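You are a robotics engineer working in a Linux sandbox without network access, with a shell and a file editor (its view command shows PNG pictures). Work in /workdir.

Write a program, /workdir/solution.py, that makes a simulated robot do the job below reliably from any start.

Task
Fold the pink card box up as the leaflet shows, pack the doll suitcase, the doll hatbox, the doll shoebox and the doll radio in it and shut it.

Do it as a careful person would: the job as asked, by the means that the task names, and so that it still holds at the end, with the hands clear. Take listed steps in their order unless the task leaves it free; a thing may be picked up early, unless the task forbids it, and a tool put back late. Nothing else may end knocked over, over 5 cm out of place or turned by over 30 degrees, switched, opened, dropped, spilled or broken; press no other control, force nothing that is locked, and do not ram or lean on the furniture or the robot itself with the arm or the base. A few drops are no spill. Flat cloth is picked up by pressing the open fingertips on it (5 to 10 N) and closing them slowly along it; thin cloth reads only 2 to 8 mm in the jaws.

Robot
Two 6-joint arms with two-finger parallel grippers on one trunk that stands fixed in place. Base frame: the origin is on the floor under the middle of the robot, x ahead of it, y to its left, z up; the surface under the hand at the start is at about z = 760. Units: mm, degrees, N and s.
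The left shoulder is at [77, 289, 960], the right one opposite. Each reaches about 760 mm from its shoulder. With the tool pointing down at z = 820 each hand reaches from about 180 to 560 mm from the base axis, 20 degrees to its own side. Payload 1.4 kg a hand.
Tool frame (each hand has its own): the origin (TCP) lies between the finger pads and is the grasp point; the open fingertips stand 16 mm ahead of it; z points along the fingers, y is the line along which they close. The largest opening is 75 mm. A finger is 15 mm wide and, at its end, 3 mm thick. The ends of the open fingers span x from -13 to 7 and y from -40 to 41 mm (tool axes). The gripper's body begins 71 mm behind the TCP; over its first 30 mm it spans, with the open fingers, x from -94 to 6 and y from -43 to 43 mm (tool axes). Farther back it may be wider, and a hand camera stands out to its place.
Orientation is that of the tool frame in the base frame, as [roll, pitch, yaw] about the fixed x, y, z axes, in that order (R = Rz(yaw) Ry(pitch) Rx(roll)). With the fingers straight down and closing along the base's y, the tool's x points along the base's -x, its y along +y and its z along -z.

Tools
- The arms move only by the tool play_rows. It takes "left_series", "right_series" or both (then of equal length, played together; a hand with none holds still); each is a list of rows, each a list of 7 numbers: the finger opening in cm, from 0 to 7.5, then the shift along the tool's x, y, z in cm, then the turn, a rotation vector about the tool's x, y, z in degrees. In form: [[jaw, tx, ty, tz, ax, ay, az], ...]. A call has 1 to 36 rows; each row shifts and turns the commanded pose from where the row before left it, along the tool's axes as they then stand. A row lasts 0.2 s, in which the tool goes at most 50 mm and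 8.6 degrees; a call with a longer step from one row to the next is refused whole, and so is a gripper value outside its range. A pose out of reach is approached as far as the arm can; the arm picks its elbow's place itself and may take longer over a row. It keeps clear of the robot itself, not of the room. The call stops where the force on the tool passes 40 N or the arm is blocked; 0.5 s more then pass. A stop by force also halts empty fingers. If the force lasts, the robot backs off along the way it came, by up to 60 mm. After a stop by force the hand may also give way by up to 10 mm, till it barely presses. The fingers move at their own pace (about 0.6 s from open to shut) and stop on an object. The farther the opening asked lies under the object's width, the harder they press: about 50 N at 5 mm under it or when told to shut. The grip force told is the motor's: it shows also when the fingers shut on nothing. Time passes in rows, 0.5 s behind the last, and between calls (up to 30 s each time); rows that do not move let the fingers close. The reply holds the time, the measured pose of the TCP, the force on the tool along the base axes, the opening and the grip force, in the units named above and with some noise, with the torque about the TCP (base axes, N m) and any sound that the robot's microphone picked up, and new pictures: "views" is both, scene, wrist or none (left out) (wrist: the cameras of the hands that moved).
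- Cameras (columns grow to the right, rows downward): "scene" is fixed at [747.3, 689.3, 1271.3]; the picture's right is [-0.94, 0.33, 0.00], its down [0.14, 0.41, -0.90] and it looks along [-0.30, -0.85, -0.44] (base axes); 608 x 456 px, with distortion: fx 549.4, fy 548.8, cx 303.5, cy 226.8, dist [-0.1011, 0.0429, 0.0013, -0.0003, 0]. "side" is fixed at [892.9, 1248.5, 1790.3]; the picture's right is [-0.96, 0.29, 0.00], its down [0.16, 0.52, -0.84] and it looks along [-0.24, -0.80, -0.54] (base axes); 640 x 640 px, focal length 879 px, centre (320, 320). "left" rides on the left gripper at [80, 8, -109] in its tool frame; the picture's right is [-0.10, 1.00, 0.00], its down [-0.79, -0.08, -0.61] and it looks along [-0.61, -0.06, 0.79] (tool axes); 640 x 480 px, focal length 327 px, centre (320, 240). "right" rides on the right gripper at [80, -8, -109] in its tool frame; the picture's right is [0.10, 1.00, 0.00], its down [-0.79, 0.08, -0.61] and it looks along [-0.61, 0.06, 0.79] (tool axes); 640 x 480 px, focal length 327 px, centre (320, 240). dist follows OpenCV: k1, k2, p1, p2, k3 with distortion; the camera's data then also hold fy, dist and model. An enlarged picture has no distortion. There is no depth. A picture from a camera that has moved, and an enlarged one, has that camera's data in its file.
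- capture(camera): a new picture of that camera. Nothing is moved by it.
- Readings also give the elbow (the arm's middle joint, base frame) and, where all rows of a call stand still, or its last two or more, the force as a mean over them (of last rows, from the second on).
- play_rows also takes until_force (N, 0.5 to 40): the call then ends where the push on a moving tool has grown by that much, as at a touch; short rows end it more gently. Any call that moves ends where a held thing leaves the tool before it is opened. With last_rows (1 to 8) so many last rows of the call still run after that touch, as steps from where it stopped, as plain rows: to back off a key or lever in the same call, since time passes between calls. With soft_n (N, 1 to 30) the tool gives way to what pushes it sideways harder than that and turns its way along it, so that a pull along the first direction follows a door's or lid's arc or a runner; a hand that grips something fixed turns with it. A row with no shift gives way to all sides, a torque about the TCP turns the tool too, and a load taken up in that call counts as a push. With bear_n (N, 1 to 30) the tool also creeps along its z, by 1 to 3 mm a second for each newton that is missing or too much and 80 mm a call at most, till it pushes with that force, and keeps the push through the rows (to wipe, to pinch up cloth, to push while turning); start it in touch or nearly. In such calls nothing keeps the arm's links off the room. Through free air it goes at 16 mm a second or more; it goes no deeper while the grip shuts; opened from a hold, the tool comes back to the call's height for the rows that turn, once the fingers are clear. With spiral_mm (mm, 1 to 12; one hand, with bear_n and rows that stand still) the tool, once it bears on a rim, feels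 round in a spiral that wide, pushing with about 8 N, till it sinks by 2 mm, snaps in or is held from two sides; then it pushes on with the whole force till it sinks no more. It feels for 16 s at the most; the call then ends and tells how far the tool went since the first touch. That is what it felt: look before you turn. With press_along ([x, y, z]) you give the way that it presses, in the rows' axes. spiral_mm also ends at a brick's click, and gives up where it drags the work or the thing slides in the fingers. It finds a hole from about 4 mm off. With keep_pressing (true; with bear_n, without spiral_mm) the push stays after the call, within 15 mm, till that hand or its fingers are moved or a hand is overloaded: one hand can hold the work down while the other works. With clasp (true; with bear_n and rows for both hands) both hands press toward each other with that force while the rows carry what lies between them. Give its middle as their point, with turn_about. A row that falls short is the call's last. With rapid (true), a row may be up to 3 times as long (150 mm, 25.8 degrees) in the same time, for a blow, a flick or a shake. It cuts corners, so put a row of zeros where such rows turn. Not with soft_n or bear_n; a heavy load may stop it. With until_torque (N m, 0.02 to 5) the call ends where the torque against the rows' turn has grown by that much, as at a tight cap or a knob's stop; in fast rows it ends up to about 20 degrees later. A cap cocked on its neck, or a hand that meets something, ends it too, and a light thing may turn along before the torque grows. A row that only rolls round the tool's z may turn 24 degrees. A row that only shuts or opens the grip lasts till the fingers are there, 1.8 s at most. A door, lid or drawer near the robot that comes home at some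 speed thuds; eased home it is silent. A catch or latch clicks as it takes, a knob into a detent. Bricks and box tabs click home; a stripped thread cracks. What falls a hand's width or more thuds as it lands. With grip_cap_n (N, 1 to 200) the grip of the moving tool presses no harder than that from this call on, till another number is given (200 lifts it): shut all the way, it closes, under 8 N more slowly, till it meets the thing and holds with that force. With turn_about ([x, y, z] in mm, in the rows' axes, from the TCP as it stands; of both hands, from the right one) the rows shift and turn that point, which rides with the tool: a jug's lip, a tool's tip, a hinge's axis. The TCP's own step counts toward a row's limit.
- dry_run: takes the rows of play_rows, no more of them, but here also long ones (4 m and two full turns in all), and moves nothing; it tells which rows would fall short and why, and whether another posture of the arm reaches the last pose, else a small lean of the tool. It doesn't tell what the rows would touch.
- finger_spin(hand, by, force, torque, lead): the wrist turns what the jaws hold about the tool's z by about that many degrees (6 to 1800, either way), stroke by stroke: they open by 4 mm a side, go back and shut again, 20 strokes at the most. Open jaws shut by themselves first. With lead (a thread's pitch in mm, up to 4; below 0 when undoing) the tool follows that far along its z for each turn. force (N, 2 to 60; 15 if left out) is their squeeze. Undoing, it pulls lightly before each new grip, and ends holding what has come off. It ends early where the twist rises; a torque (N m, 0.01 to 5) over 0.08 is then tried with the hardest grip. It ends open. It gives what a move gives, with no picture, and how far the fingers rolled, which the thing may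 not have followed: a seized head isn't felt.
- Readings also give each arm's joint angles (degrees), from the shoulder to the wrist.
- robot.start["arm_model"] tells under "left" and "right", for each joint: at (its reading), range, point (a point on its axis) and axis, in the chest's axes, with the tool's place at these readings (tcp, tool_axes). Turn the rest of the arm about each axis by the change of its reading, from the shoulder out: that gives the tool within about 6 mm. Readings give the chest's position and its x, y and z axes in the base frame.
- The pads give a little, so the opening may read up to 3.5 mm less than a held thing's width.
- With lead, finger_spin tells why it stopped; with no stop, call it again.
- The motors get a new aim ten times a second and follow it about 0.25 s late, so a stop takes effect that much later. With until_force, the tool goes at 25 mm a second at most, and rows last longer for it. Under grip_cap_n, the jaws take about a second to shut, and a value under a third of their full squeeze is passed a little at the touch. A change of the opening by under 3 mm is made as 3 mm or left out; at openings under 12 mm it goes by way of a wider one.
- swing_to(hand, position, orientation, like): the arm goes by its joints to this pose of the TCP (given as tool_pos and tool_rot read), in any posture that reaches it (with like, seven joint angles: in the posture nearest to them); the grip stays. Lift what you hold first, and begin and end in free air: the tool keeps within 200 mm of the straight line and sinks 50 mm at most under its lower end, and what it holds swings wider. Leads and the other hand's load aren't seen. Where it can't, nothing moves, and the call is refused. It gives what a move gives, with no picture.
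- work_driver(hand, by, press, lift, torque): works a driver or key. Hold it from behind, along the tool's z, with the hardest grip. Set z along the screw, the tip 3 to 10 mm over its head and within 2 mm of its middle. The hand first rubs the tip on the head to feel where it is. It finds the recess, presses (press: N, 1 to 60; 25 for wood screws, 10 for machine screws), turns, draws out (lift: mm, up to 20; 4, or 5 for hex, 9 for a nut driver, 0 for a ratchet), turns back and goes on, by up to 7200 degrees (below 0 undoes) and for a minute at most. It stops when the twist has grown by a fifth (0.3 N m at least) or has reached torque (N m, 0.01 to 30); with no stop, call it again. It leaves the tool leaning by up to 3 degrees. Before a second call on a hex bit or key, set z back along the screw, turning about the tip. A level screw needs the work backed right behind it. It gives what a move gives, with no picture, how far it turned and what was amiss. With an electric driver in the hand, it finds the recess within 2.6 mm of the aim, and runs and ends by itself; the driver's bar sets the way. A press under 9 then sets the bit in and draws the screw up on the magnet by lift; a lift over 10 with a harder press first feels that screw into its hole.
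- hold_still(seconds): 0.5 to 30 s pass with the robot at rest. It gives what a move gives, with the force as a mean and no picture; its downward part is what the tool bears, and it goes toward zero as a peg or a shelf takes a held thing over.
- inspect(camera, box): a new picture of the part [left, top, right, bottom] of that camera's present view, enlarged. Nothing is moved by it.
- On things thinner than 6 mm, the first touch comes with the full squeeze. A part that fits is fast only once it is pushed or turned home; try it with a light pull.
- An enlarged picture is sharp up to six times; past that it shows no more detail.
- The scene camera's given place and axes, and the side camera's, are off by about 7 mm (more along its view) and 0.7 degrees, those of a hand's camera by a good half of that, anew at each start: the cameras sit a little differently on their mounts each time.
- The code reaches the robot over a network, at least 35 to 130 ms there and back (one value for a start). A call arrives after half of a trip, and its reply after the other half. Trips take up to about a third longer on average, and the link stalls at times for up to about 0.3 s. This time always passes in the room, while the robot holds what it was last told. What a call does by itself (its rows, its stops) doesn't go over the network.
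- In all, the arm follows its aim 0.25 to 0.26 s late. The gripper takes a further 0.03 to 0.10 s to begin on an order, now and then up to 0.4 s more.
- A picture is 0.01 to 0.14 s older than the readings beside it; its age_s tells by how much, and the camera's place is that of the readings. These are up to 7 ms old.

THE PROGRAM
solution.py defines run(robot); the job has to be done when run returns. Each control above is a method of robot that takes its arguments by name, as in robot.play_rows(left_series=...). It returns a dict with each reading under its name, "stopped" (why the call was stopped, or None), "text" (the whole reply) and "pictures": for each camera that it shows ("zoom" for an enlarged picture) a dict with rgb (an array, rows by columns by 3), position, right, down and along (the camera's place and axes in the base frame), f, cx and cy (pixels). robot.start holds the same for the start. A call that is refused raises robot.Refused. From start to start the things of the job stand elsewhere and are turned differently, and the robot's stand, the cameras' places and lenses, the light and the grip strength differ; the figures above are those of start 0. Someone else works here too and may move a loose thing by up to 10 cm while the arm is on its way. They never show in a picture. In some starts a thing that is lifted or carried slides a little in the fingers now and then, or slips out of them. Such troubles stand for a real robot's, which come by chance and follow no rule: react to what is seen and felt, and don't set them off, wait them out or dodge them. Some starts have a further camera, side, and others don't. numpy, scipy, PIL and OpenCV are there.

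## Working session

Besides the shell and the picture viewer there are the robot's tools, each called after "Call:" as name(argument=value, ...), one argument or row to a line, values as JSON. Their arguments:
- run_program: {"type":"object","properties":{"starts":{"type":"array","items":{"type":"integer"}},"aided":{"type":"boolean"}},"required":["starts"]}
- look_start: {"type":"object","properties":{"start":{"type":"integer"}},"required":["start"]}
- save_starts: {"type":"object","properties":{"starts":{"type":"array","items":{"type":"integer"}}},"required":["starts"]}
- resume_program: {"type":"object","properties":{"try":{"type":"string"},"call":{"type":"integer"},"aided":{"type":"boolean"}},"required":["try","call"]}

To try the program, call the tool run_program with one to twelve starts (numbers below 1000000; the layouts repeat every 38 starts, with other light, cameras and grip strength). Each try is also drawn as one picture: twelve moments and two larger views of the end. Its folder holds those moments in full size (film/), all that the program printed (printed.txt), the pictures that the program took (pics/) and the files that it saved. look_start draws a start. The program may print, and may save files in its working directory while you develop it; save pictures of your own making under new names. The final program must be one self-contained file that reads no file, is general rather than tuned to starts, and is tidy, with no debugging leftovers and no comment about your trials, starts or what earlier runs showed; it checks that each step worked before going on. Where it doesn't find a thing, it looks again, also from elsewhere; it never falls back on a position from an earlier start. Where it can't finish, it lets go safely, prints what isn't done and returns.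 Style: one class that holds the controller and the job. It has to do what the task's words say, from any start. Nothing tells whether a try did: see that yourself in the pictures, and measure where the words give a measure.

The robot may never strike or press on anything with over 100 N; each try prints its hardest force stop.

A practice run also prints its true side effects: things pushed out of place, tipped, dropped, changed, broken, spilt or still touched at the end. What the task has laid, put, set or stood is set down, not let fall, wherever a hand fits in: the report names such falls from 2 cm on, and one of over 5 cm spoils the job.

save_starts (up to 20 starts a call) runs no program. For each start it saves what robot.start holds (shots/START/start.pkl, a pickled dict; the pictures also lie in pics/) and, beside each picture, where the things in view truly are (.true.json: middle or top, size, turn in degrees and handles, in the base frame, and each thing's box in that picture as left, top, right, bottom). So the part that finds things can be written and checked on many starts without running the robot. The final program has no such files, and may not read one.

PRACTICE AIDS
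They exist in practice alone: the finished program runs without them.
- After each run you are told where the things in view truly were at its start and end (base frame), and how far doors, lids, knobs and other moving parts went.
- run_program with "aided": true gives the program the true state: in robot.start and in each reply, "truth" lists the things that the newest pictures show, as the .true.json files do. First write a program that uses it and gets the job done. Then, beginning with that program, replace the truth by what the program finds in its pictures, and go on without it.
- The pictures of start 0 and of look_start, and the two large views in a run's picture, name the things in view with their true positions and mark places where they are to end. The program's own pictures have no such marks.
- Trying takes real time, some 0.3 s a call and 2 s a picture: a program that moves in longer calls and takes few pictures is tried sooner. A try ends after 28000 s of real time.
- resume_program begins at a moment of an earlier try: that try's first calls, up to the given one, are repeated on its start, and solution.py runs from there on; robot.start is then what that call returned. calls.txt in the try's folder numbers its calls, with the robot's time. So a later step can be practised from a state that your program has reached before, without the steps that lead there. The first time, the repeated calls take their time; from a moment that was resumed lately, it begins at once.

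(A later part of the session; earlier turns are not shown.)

View /workdir/m1.png

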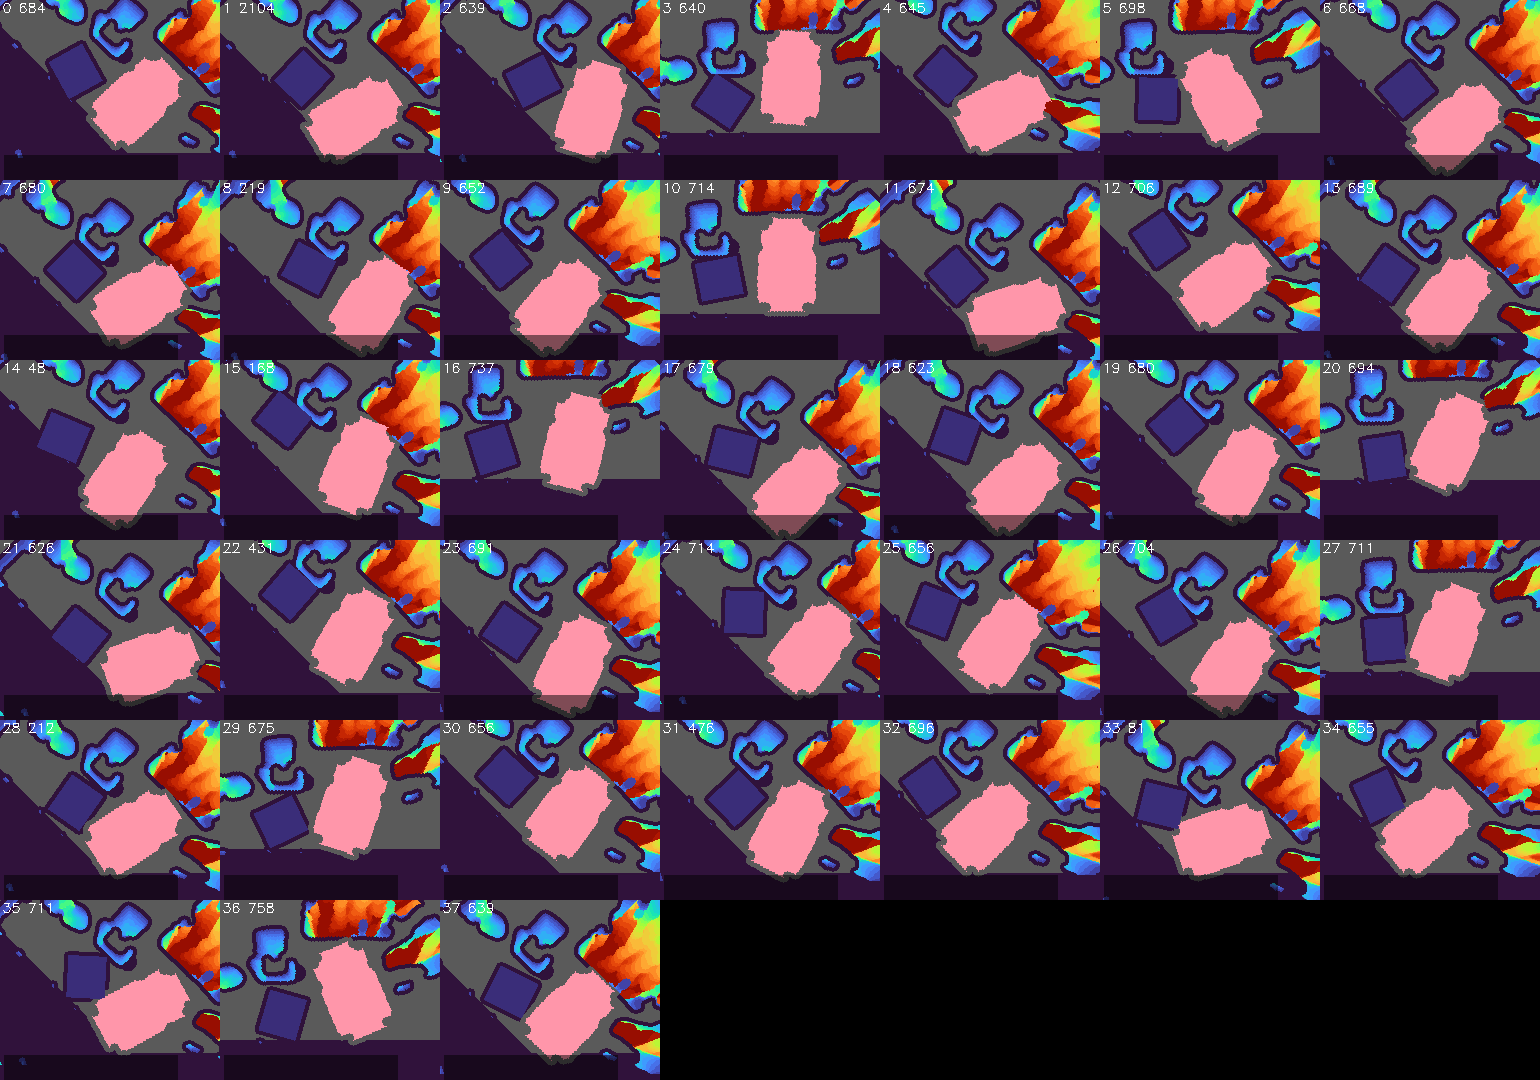

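```bash
cd /workdir; ls; wc -l src/*.py; cat src/mk.sh; cat src/a_geom.py
```

```text
dev
m1.png
m2.png
pics
runs
shots
solution.py
src
start0
   497 src/a_geom.py
   638 src/b_core.py
   789 src/c_job.py
   118 src/d_dev.py
    15 src/e1.py
    10 src/e10.py
     6 src/e11.py
    16 src/e12.py
     8 src/e13.py
    39 src/e14.py
    27 src/e15.py
    14 src/e16.py
     6 src/e17.py
    15 src/e18.py
     4 src/e19.py
    43 src/e2.py
    28 src/e3.py
    30 src/e4.py
    16 src/e5.py
    16 src/e6.py
    13 src/e7.py
    15 src/e8.py
     6 src/e9.py
  2369 total
#!/bin/bash
cd /workdir/src; cat a_geom.py b_core.py $( [ -f c_job.py ] && echo c_job.py ) d_dev.py "$@" > /workdir/solution.py; python -c "import ast;ast.parse(open('/workdir/solution.py').read())"
"""Folds the pink card box, packs the four doll things in it and shuts it.

Lengths are in mm, angles in degrees. The box frame has its origin on the table under the middle of the
box's bottom, x to the box's right, y toward its lid and z up.
"""
from contextlib import suppress
from copy import copy
from functools import lru_cache, reduce
from itertools import permutations, product
from types import SimpleNamespace

import cv2
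import numpy as np
from scipy import ndimage
from scipy.spatial.transform import Rotation

TABLE = 760.0
X, Y, Z = np.eye(3)


def turn(vector):
    """Rotation matrices of rotation vectors."""
    vector = np.asarray(vector, float)
    return Rotation.from_rotvec(vector.reshape(-1, 3), degrees=True).as_matrix().reshape(vector.shape + (3,))


def about(axis, angle):
    """Rotation matrices of angles about one axis."""
    cross = np.cross(np.eye(3), axis)
    return np.eye(3) + np.multiply.outer(sin(angle), cross) + np.multiply.outer(1 - cos(angle), cross @ cross)


def turn_of(matrix):
    return Rotation.from_matrix(matrix).as_rotvec(degrees=True)


def apply(matrix, vector):
    return (matrix @ np.asarray(vector, float)[..., None])[..., 0]


def unit(vector):
    return vector / np.maximum(np.linalg.norm(vector, axis=-1, keepdims=True), 1e-9)


def sin(angle):
    return np.sin(np.radians(angle))


def cos(angle):
    return np.cos(np.radians(angle))


def atan2(y, x):
    return np.degrees(np.arctan2(y, x))


def acos(value):
    return np.degrees(np.arccos(np.clip(value, -1, 1)))


def varied(move, **changes):
    return SimpleNamespace(**vars(move) | changes)


def variant(move, number):
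    """One of a move's variants."""
    return varied(move, **{name: value[number] for name, value in vars(move).items()
                           if isinstance(value, np.ndarray) and len(value) == len(move.merit)})


# ---------------------------------------------------------------- the arms

SIDE = {'left': 1, 'right': -1}
OTHER = {'left': 'right', 'right': 'left'}
LIMITS = np.array([[-148, 173], [-88, 118], [2, 175], [-88, 88], [2, 178], [-118, 118.]])
FLANGE = np.array([[0, 0, 1], [0, 1, 0], [-1, 0, 0.]])
DOWN = np.diag([-1., 1, -1])
UPPER, FORE, WRIST, HAND = 264.0, 252.24, 74.0, np.array([44, 0, 166.3])
FORE_BEND, TIP = 13.76, np.array([.75, 0, 15.5])
STIFFNESS = np.array([80, 80, 80, 10, 10, 10.])
MOUNT = {hand: (np.array([[-.0976 * s, .9952, 0], [-.787, -.0772 * s, -.6122], [-.6093, -.0597 * s, .7907]]).T,
                np.array([80, 7.8 * s, -109.4])) for hand, s in SIDE.items()}


def arm_foot(hand):
    return np.array([60, 300. * SIDE[hand], 960])


def chain(hand, q):
    """The tool's place and axes, and a point on and the direction of each joint's axis."""
    q, s = np.asarray(q, float), SIDE[hand]
    plane = about(Z, -s * q[..., 0])
    out, across = plane[..., 0], plane[..., 1]
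    slope = q[..., 1] + q[..., 2] - 90
    pitch = slope + q[..., 3]
    points = [arm_foot(hand) + 0 * out]
    for length, dip in ((20, 0 * slope), (UPPER, q[..., 1] - 90), (FORE, slope - FORE_BEND), (WRIST, pitch)):
        points.append(points[-1] + length * (cos(dip)[..., None] * out - sin(dip)[..., None] * Z))
    wrist = plane @ about(Y, pitch)
    axes = wrist @ about(Z, s * (q[..., 4] - 90)) @ about(X, -s * q[..., 5]) @ FLANGE
    directions = [-s * plane[..., 2], across, across, across, s * wrist[..., 2], -s * axes[..., 2]]
    return points[-1] + axes @ HAND, axes, np.stack(points + points[-1:], -2), np.stack(directions, -2)


def forward(hand, q):
    return chain(hand, q)[:2]


def inverse(hand, place, axes):
    """Joint angles for tool poses, and how far they stay inside the arm's reach and limits."""
    s = SIDE[hand]
    wrist = place - axes @ HAND - arm_foot(hand)
    far = np.hypot(wrist[..., 0], wrist[..., 1])
    east, north = wrist[..., :1] / far[..., None], wrist[..., 1:2] / far[..., None]
    out, across, up = east * axes[..., 0, :] + north * axes[..., 1, :], east * axes[..., 1, :] - north * axes[..., 0, :], axes[..., 2, :]
    level = np.hypot(out[..., 2], up[..., 2]) + 1e-9
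    ahead, down = out[..., 2] / level, -up[..., 2] / level
    r, z = far - 20 - WRIST * ahead, wrist[..., 2] + WRIST * down
    span = np.hypot(r, z)
    elbow = 180 + FORE_BEND - acos((UPPER ** 2 + FORE ** 2 - span ** 2) / (2 * UPPER * FORE))
    shoulder = 90 - atan2(z, r) - acos((UPPER ** 2 + span ** 2 - FORE ** 2) / (2 * UPPER * span))
    roll = atan2(across[..., 0] / level, -down * out[..., 0] - ahead * up[..., 0])
    q = np.stack([-s * atan2(wrist[..., 1], wrist[..., 0]), shoulder, elbow, atan2(down, ahead) - shoulder - elbow + 90,
                  90 + s * atan2(across[..., 2], level), -s * roll], -1)
    room = np.minimum(q - LIMITS[:, 0], LIMITS[:, 1] - q).min(-1)
    return q, np.minimum(room, UPPER + FORE - span)


def jacobian(hand, q, point):
    """Metres that a point of the tool goes for a radian of each joint."""
    _, _, points, directions = chain(hand, q)
    return np.cross(directions, point - points) / 1000


def finger_points(side, opening):
    """Corners of slices through one finger, in the tool frame."""
    slices = ((15.5, -5, 2.2), (8, -13, 3.6), (0, -22, 5), (-13, -39, 7), (-26, -58, 12), (-45, -95, 20), (-65, -95, 23))
    return np.array([[[x, side * (opening / 2 + y), z] for x, y in ((6.5, 0), (6.5, thick), (back, thick), (back, 0))]
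                     for z, back, thick in slices])


def finger_tip(side, opening):
    return TIP + np.multiply.outer(side * opening / 2, Y)


@lru_cache(64)
def hand_balls(opening):
    """Balls [x, y, z, radius] that outline the hand, in the tool frame."""
    balls = []
    for side in (1, -1):
        slices = finger_points(side, opening)
        for upper, lower in zip(slices[:-1], slices[1:]):
            for u in (0, .5):
                a, b, c, d = upper + u * (lower - upper)
                count = int((a[0] - d[0]) / 9) + 2
                balls += [[*p, 0] for p in np.r_[np.linspace(a, d, count), np.linspace(b, c, count)]]
    balls += [[x, y, -80, 15] for x in np.linspace(-82, -8, 5) for y in np.linspace(-30, 30, 4)]
    balls += [[-44, 0, z, 33] for z in (-110, -135, -166)]
    balls += [[x, 0, -124, 14] for x in (0, 20, 40, 60)] + [[90, 0, -117, 27]]
    return np.array(balls)


def link_balls(points, directions, side):
    """Balls that outline the wrist with its motor, the forearm and the upper arm."""
    shares = [(3, 0, 42), (3, .5, 38), (3, 1, 38)] + [(k, u, 44) for k in (1, 2) for u in (.4, .6, .8)] + \
             [(2, 0, 52), (2, .2, 50)]
    centres = [points[..., k, :] * (1 - u) + points[..., k + 1, :] * u for k, u, _ in shares]
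    centres += [points[..., 4, :] + side * out * directions[..., 4, :] for out in (45, 70)]
    return np.stack(centres, -2), np.array([radius for _, _, radius in shares] + [38, 38.])


def foremost(axes, direction, depth=99.):
    """The point of a finger's pad that lies farthest in a direction, among those near its lowest point."""
    x, z = [6.5, 6.5, -5, -13, -22, -39], [-20, 15.5, 15.5, 8, 0, -13]
    share = np.linspace(0, 5, 61)
    outline = np.c_[np.interp(share, range(6), x), 0 * share, np.interp(share, range(6), z)]
    placed = outline @ np.swapaxes(axes, -1, -2)
    near = placed[..., 2] <= placed[..., 2].min(-1, keepdims=True) + depth
    return outline[np.where(near, placed @ direction, -np.inf).argmax(-1)]


# The largest parts of a hand, for rough checks: [x, y, z, radius].
BULK = np.array([[-44, 0, -90, 55], [90, 0, -117, 37], [-44, 0, -170, 50], [-40, 0, -35, 20]])
# How far each ball of an arm may be off when the fingertips are where they should be.
LOOSE = np.r_[np.clip(.06 * (15.5 - hand_balls(0)[:, 2]), 0, 8), [8] * 13]


# ---------------------------------------------------------------- the box

def box_panels():
    """name: parent, a point on the crease, its direction, the outline (anticlockwise), its cut edges."""
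    def mirror(outline):
        return [(-x, y) for x, y in outline][::-1]

    def both(half):
        return half + mirror(half)

    panels = {
        'base': (None, (0, 0), (1, 0), both([(96.5, -71.5), (96.5, 71.5)]), []),
        'front': ('base', (0, -71.5), (-1, 0), both([(98, -119.5), (98, -71.5)]), [0, 2]),
        'top': ('front', (0, -119.5), (-1, 0), both([(93.5, -126.4), (93.5, -119.5)]), []),
        'inner': ('top', (0, -126.4), (-1, 0), both([(90.4, -172.9), (93.5, -126.4)]), [0, 2]),
        'back': ('base', (0, 71.5), (1, 0), both([(96.3, 71.5), (96.3, 119.5)]), [0, 2]),
        'lid': ('back', (0, 119.5), (1, 0), both([(92, 119.5), (92, 253.2)]), []),
        'flap': ('lid', (0, 253.2), (1, 0), both([(87, 253.2), (75.3, 293.5)]), [0, 1, 2])}
    for tag, s in (('R', 1), ('L', -1)):
        for name, parent, point, axis, outline, cuts in (
                ('side', 'base', (96.5, 0), (0, -1), [(96.5, -68.3), (144.6, -68.3), (144.6, 68.3), (96.5, 68.3)], [1]),
                ('ear', 'side' + tag, (0, -68.3), (-1, 0),
                 [(99.6, -68.3), (99.6, -128.3), (132.8, -128.3), (142.9, -108), (142.9, -68.3)], [0, 1, 2, 3]),
                ('rear', 'side' + tag, (0, 68.3), (1, 0),
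                 [(99.6, 68.3), (142.9, 68.3), (142.9, 104), (132.8, 124), (99.6, 124)], [1, 2, 3, 4]),
                ('wing', 'lid', (92, 0), (0, -1),
                 [(92, 125), (99, 126), (107, 131), (115.5, 141), (124, 153), (132, 170), (132, 231.4), (92, 247)],
                 [1, 2, 3, 4, 5, 6])):
            if s < 0:
                outline, cuts = mirror(outline), [(len(outline) - 2 - i) % len(outline) for i in cuts]
            panels[name + tag] = (parent, (s * point[0], point[1]), (axis[0], s * axis[1]), outline, cuts)
    return {name: (parent, np.array([*point, 1.5]), np.array([*axis, 0.]), np.array(outline, float), cuts)
            for name, (parent, point, axis, outline, cuts) in panels.items()}


PANELS = box_panels()
NAMES = list(PANELS)
NUMBER = {name: k for k, name in enumerate(NAMES)}
TORQUE = 190.0  # N mm that it takes to fold a long crease
MIDDLE, RIM = ((-60, -55), (60, 55)), ((-30, -68), (30, -67))


def carriers(name):
    """The panels whose creases move this one."""
    return [name] + carriers(PANELS[name][0]) if PANELS[name][0] else []


CARRIED = np.array([[other in carriers(name) for other in NAMES] for name in NAMES])


def panel_frames(angles):
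    """Turn and shift that take each panel from the flat blank to its place in the box frame."""
    turns = turn(np.array([panel[2] for panel in PANELS.values()]) * np.asarray(angles)[:, None])
    axes, shifts = [np.eye(3)], [np.zeros(3)]
    for k, (parent, point, *_) in list(enumerate(PANELS.values()))[1:]:
        axes.append(axes[NUMBER[parent]] @ turns[k])
        shifts.append(axes[NUMBER[parent]] @ (point - turns[k] @ point) + shifts[NUMBER[parent]])
    return np.array(axes), np.array(shifts)


def edge_samples(step=4):
    """Rows [panel, x, y, outward x, outward y] along the blank's cut edges."""
    rows = []
    for k, (name, (_, _, _, outline, cuts)) in enumerate(PANELS.items()):
        edges = [(outline[i], outline[(i + 1) % len(outline)]) for i in cuts]
        if name == 'base':
            for x0, x1 in ((34.5, 71.1), (-71.1, -34.5)):
                edges += [((x0, -62.8), (x1, -62.8)), ((x1, -67.5), (x0, -67.5))]
        if name == 'inner':
            edges += [((x0, y), (x1, y)) for x0, x1, y in ((-90.4, -71, -172.9), (-68, -38, -175.7), (-35, 35, -172.9),
                                                           (38, 68, -175.7), (71, 90.4, -172.9))]
        for a, b in np.array(edges, float).reshape(-1, 2, 2):
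            count, along = max(1, int(np.linalg.norm(b - a) / step)), unit(b - a)
            rows += [[k, *(a + (b - a) * (i + .5) / count), along[1], -along[0]] for i in range(count)]
    return np.array(rows)


EDGES = edge_samples()


def outside(name, flat):
    """How far points of the flat blank lie outside a panel's outline (below zero: inside)."""
    outline = PANELS[name][3]
    along = unit(np.roll(outline, -1, 0) - outline)
    normals = np.c_[along[:, 1], -along[:, 0]]
    return (flat[..., :2] @ normals.T - (outline * normals).sum(1)).max(-1)


def card_samples(step=18):
    """Rows [panel, x, y] spread over the blank."""
    rows = []
    for k, (name, (*_, outline, _)) in enumerate(PANELS.items()):
        lines = [np.linspace(low, high, int((high - low) / step) + 2) for low, high in zip(outline.min(0), outline.max(0))]
        grid = np.array(list(product(*lines)))
        rows += [[k, *point] for point in (*grid[outside(name, grid) < .1], *outline)]
    return np.unique(rows, axis=0)


CARD = card_samples()


def card_points(frames):
    k = CARD[:, 0].astype(int)
    return apply(frames[0][k], np.c_[CARD[:, 1:], 0 * k + 1.5]) + frames[1][k]


def tilted(frames, angle):
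    """The panels' frames when the box rides on its front edge."""
    swing, edge = about(X, angle), -73 * Y
    return swing @ frames[0], (frames[1] - edge) @ swing.T + edge


def panel_gap(frames, name, points):
    """Distance of points of the box frame from a panel."""
    k = NUMBER[name]
    flat = (points - frames[1][k]) @ frames[0][k]
    beside, above = outside(name, flat), abs(flat[..., 2] - 1.5) - 1.5
    return np.hypot(np.maximum(beside, 0), np.maximum(above, 0)) + np.minimum(np.maximum(beside, above), 0)


def card_between(frames, eye, points, own, upto=.995):
    """Whether the ray from the eye to each point meets a panel other than its own."""
    met = np.zeros(len(points), bool)
    for k, name in enumerate(NAMES):
        start = (eye - frames[1][k]) @ frames[0][k]
        ray = (points - eye) @ frames[0][k]
        share = (1.5 - start[2]) / np.where(abs(ray[:, 2]) < 1e-9, 1e-9, ray[:, 2])
        met |= (outside(name, start + share[:, None] * ray) < 0) & (share > 0) & (share < upto) & (own != k)
    return met


# ---------------------------------------------------------------- the things to pack

# name: size and hue
ITEMS = {'suitcase': ((60, 42, 18), 180), 'hatbox': ((44, 44, 18), 275), 'shoebox': ((50, 30, 18), 48), 'radio': ((52, 30, 17), 0)}
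STOWAGE = np.array([[-84, -54], [84, 62]])  # the part of the box's bottom that its wings and flap leave free


def item_outline(name):
    """Points around an item's foot and top, from the middle of its foot."""
    angles = np.arange(0, 360, 15)
    ring = np.c_[cos(angles), sin(angles)]
    ring = ring if name == 'hatbox' else ring / abs(ring).max(1, keepdims=True)
    return np.array([[*point, z] for point in ring / 2 for z in (0, 1)]) * ITEMS[name][0]


def item_points(name, pose):
    """An item's outline in the base frame. Its pose is x, y, yaw and the height of its foot over the table."""
    return in_room(pose[None], item_outline(name))[0] + pose[3] * Z


# ---------------------------------------------------------------- the room

CELL, CORNER, CELLS = 5, np.array([0, -800, TABLE]), np.array([220, 290, 80])
GROUND = np.stack(np.meshgrid(*map(np.arange, CELLS[:2]), 0, indexing='ij'), -1)[:, :, 0] * CELL + CORNER
LEVELS = (0, 12, 25, 45, 70, 100, 140, 190, 250, 330)
BEAM, MAST = np.array([[-120, -435, 792], [178, 435, 862]]), 45


def cells(points):
    """Indices of the room's grid for points of the base frame."""
    return tuple(np.clip((points[..., i] - CORNER[i]) / CELL + .5, 0, CELLS[i] - 1).astype(np.intp) for i in range(points.shape[-1]))


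def inside(mask):
    """How far each cell of the ground lies inside a mask."""
    return CELL * cv2.distanceTransform(np.uint8(mask), cv2.DIST_L2, 5).clip(0, 200)


def distance_field(heights):
    """Each cell's distance from the robot's beam and mast and from things of these heights on the table."""
    z = CELL * np.arange(CELLS[2], dtype=np.float32)
    beside = np.linalg.norm(GROUND[..., :2] - np.clip(GROUND[..., :2], *BEAM[:, :2]), axis=-1).astype(np.float32)
    squares = beside[..., None] ** 2 + np.float32(z - np.clip(z, *BEAM[:, 2] - TABLE)) ** 2
    squares = np.minimum(squares, np.float32(np.linalg.norm(GROUND[..., :2], axis=-1, keepdims=True) - MAST).clip(0) ** 2)
    for lower, upper in zip(LEVELS[:-1], LEVELS[1:]):
        squares = np.minimum(squares, inside(heights <= lower)[..., None] ** 2 + np.maximum(z - upper, 0) ** 2)
    return np.sqrt(squares)


def in_room(poses, points):
    """Where points of the box frame lie in the base frame, for each of many poses of the box."""
    places = np.tensordot(about(Z, poses[:, 2]), points, ([2], [-1]))
    return np.moveaxis(places, 1, -1) + np.c_[poses[:, :2], 0 * poses[:, 0] + TABLE].reshape(-1, *[1] * (points.ndim - 1), 3)


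# ---------------------------------------------------------------- pictures

def project(picture, points):
    """Pixels of points given in the camera's axes."""
    x, y = (points[..., i] / np.maximum(points[..., 2], 1) for i in (0, 1))
    if picture.get('dist') is not None:
        k1, k2, p1, p2, k3 = picture['dist']
        r2 = np.minimum(x * x + y * y, 1.5)
        gain = 1 + k1 * r2 + k2 * r2 ** 2 + k3 * r2 ** 3
        x, y = x * gain + 2 * p1 * x * y + p2 * (r2 + 2 * x * x), y * gain + p1 * (r2 + 2 * y * y) + 2 * p2 * x * y
    return np.stack([picture['f'] * x + picture['cx'], picture.get('fy', picture['f']) * y + picture['cy']], -1)


def told_camera(picture):
    u, _, v = np.linalg.svd(np.array([picture['right'], picture['down'], picture['along']], float).T)
    return u @ v, np.array(picture['position'], float)


def white_of(image):
    """The colour that grey things have in a picture."""
    light = image.max(2)
    greys = image[(np.ptp(image, axis=2) < .2 * light) & (light > 80) & (light < 250)]
    return np.median(greys / greys.mean(1, keepdims=True), 0) if len(greys) > 500 else np.ones(3, np.float32)


def card_colour(image):
    """Which pixels have the colour of the card."""
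    green, blue = (image[..., i] / np.maximum(image[..., 0], 1) for i in (1, 2))
    return (green > .45) & (green < .86) & (blue - green > -.03) & (blue - green < .15) & (image[..., 0] > 22)


def bright_colour(image, hue):
    """Which pixels have a strong colour of about this hue."""
    hues, strength, light = np.moveaxis(cv2.cvtColor(image, cv2.COLOR_RGB2HSV), -1, 0)
    return (abs((hues - hue + 180) % 360 - 180) < 17) & (strength > (.55 if hue < 90 else .3)) & (light > 35)


def disc(radius):
    return cv2.getStructuringElement(cv2.MORPH_ELLIPSE, (2 * radius + 1, 2 * radius + 1))


def grown(mask, *radii):
    """A mask or an image, widened by each of these radii in turn (below zero: narrowed)."""
    mask = np.float32(mask)
    for radius in radii:
        mask = (cv2.dilate if radius > 0 else cv2.erode)(mask, disc(abs(radius)))
    return mask


def lookup(view, image, points):
    """An image of a view's size, sampled where a grid of points of the base frame shows. Zero out of sight."""
    seen = (points - view.eye) @ view.axes
    pixels = np.where(seen[..., 2:] > 40, project(view.picture, seen), -9)
    return sample(cv2.copyMakeBorder(np.float32(image), 1, 1, 1, 1, cv2.BORDER_CONSTANT), pixels + 1)


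def silhouette(view, points, parts, shrink=1):
    """The pixels that some convex solids cover. Parts tells the solid that each point belongs to."""
    seen = (points - view.eye) @ view.axes
    pixels = np.int32(np.clip((project(view.picture, seen) + .5) / shrink - .5, -2000, 2000) * 16)
    mask = np.zeros(np.array(view.free.shape) // shrink, np.uint8)
    for part in np.unique(parts[seen[:, 2] > 15]):
        cv2.fillConvexPoly(mask, cv2.convexHull(pixels[(parts == part) & (seen[:, 2] > 15)]), 1, shift=4)
    return mask > 0


def weighed(view, matching, place, shrink):
    """A view in which each pixel weighs as much as its area at a place, and counts against if it doesn't match."""
    size = np.array(view.free.shape[::-1]) // shrink
    weights = np.float32(np.where(matching, 1, -1) * view.free)[:size[1] * shrink, :size[0] * shrink]
    area = (shrink * np.linalg.norm(view.eye - place) / view.picture['f']) ** 2
    return varied(view, shrink=shrink, weights=area * cv2.resize(weights, size.tolist(), interpolation=cv2.INTER_AREA))


def cover(views, points, parts):
    return sum(view.weights[silhouette(view, points, parts, view.shrink)].sum() for view in views)


def matches(views, masks):
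    """For each cell of the ground, the share of the views that show it in their masks, a little above the table."""
    seen, matching = np.moveaxis(sum(lookup(view, np.dstack([view.free, view.free & mask]), GROUND + 10 * Z)
                                     for view, mask in zip(views, masks)), -1, 0)
    return matching / (seen + .5)


def climb(score, start, steps, halvings):
    """The best score near a start, and where it is found."""
    value, place, steps = score(start), start, np.diag(steps)
    for _ in range(halvings + 1):
        old = None
        while old != value:
            old = value
            for step in (*steps, *-steps):
                value, place = max((value, place), (score(place + step), place + step), key=lambda pair: pair[0])
        steps = steps / 2
    return value, place


def sample(image, pixels):
    pixels = pixels.astype(np.float32)
    return cv2.remap(image, pixels[..., 0], pixels[..., 1], cv2.INTER_LINEAR, borderMode=cv2.BORDER_REPLICATE)


def fingertip(picture, guess, reach=30):
    """The pixel of a dark finger's apex near a guess, or None."""
    zoom, (x0, y0) = 4, (guess - reach).astype(int)
    grey = picture['rgb'][y0:y0 + int(2.4 * reach), x0:x0 + 2 * reach].max(2).astype(np.float32)
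    grey = cv2.GaussianBlur(cv2.resize(grey, None, fx=zoom, fy=zoom, interpolation=cv2.INTER_CUBIC), (0, 0), 2)
    level = (np.percentile(grey, 2) + np.percentile(grey, 60)) / 2
    for _ in range(2):
        dark = cv2.morphologyEx((grey < level).astype(np.uint8), cv2.MORPH_OPEN, np.ones((9, 9), np.uint8))
        _, labels, stats, _ = cv2.connectedComponentsWithStats(dark)
        rooted = [k for k in np.unique(labels[-1]) if k]
        if not rooted:
            return None
        rows, columns = np.nonzero(labels == max(rooted, key=lambda k: stats[k, 4]))
        top = rows.min()
        if not 3 * zoom <= top < len(grey) - 6 * zoom:
            return None
        middle = columns[rows < top + 3 * zoom].mean()
        j = int(middle)
        level = (grey[top + 3 * zoom:top + 5 * zoom, j].mean()
                 + np.median(grey[max(0, top - 5 * zoom):top - 2 * zoom, max(0, j - 8):j + 8])) / 2
    return np.array([x0 + (middle + .5) / zoom - .5, y0 + top / zoom - .5])
```

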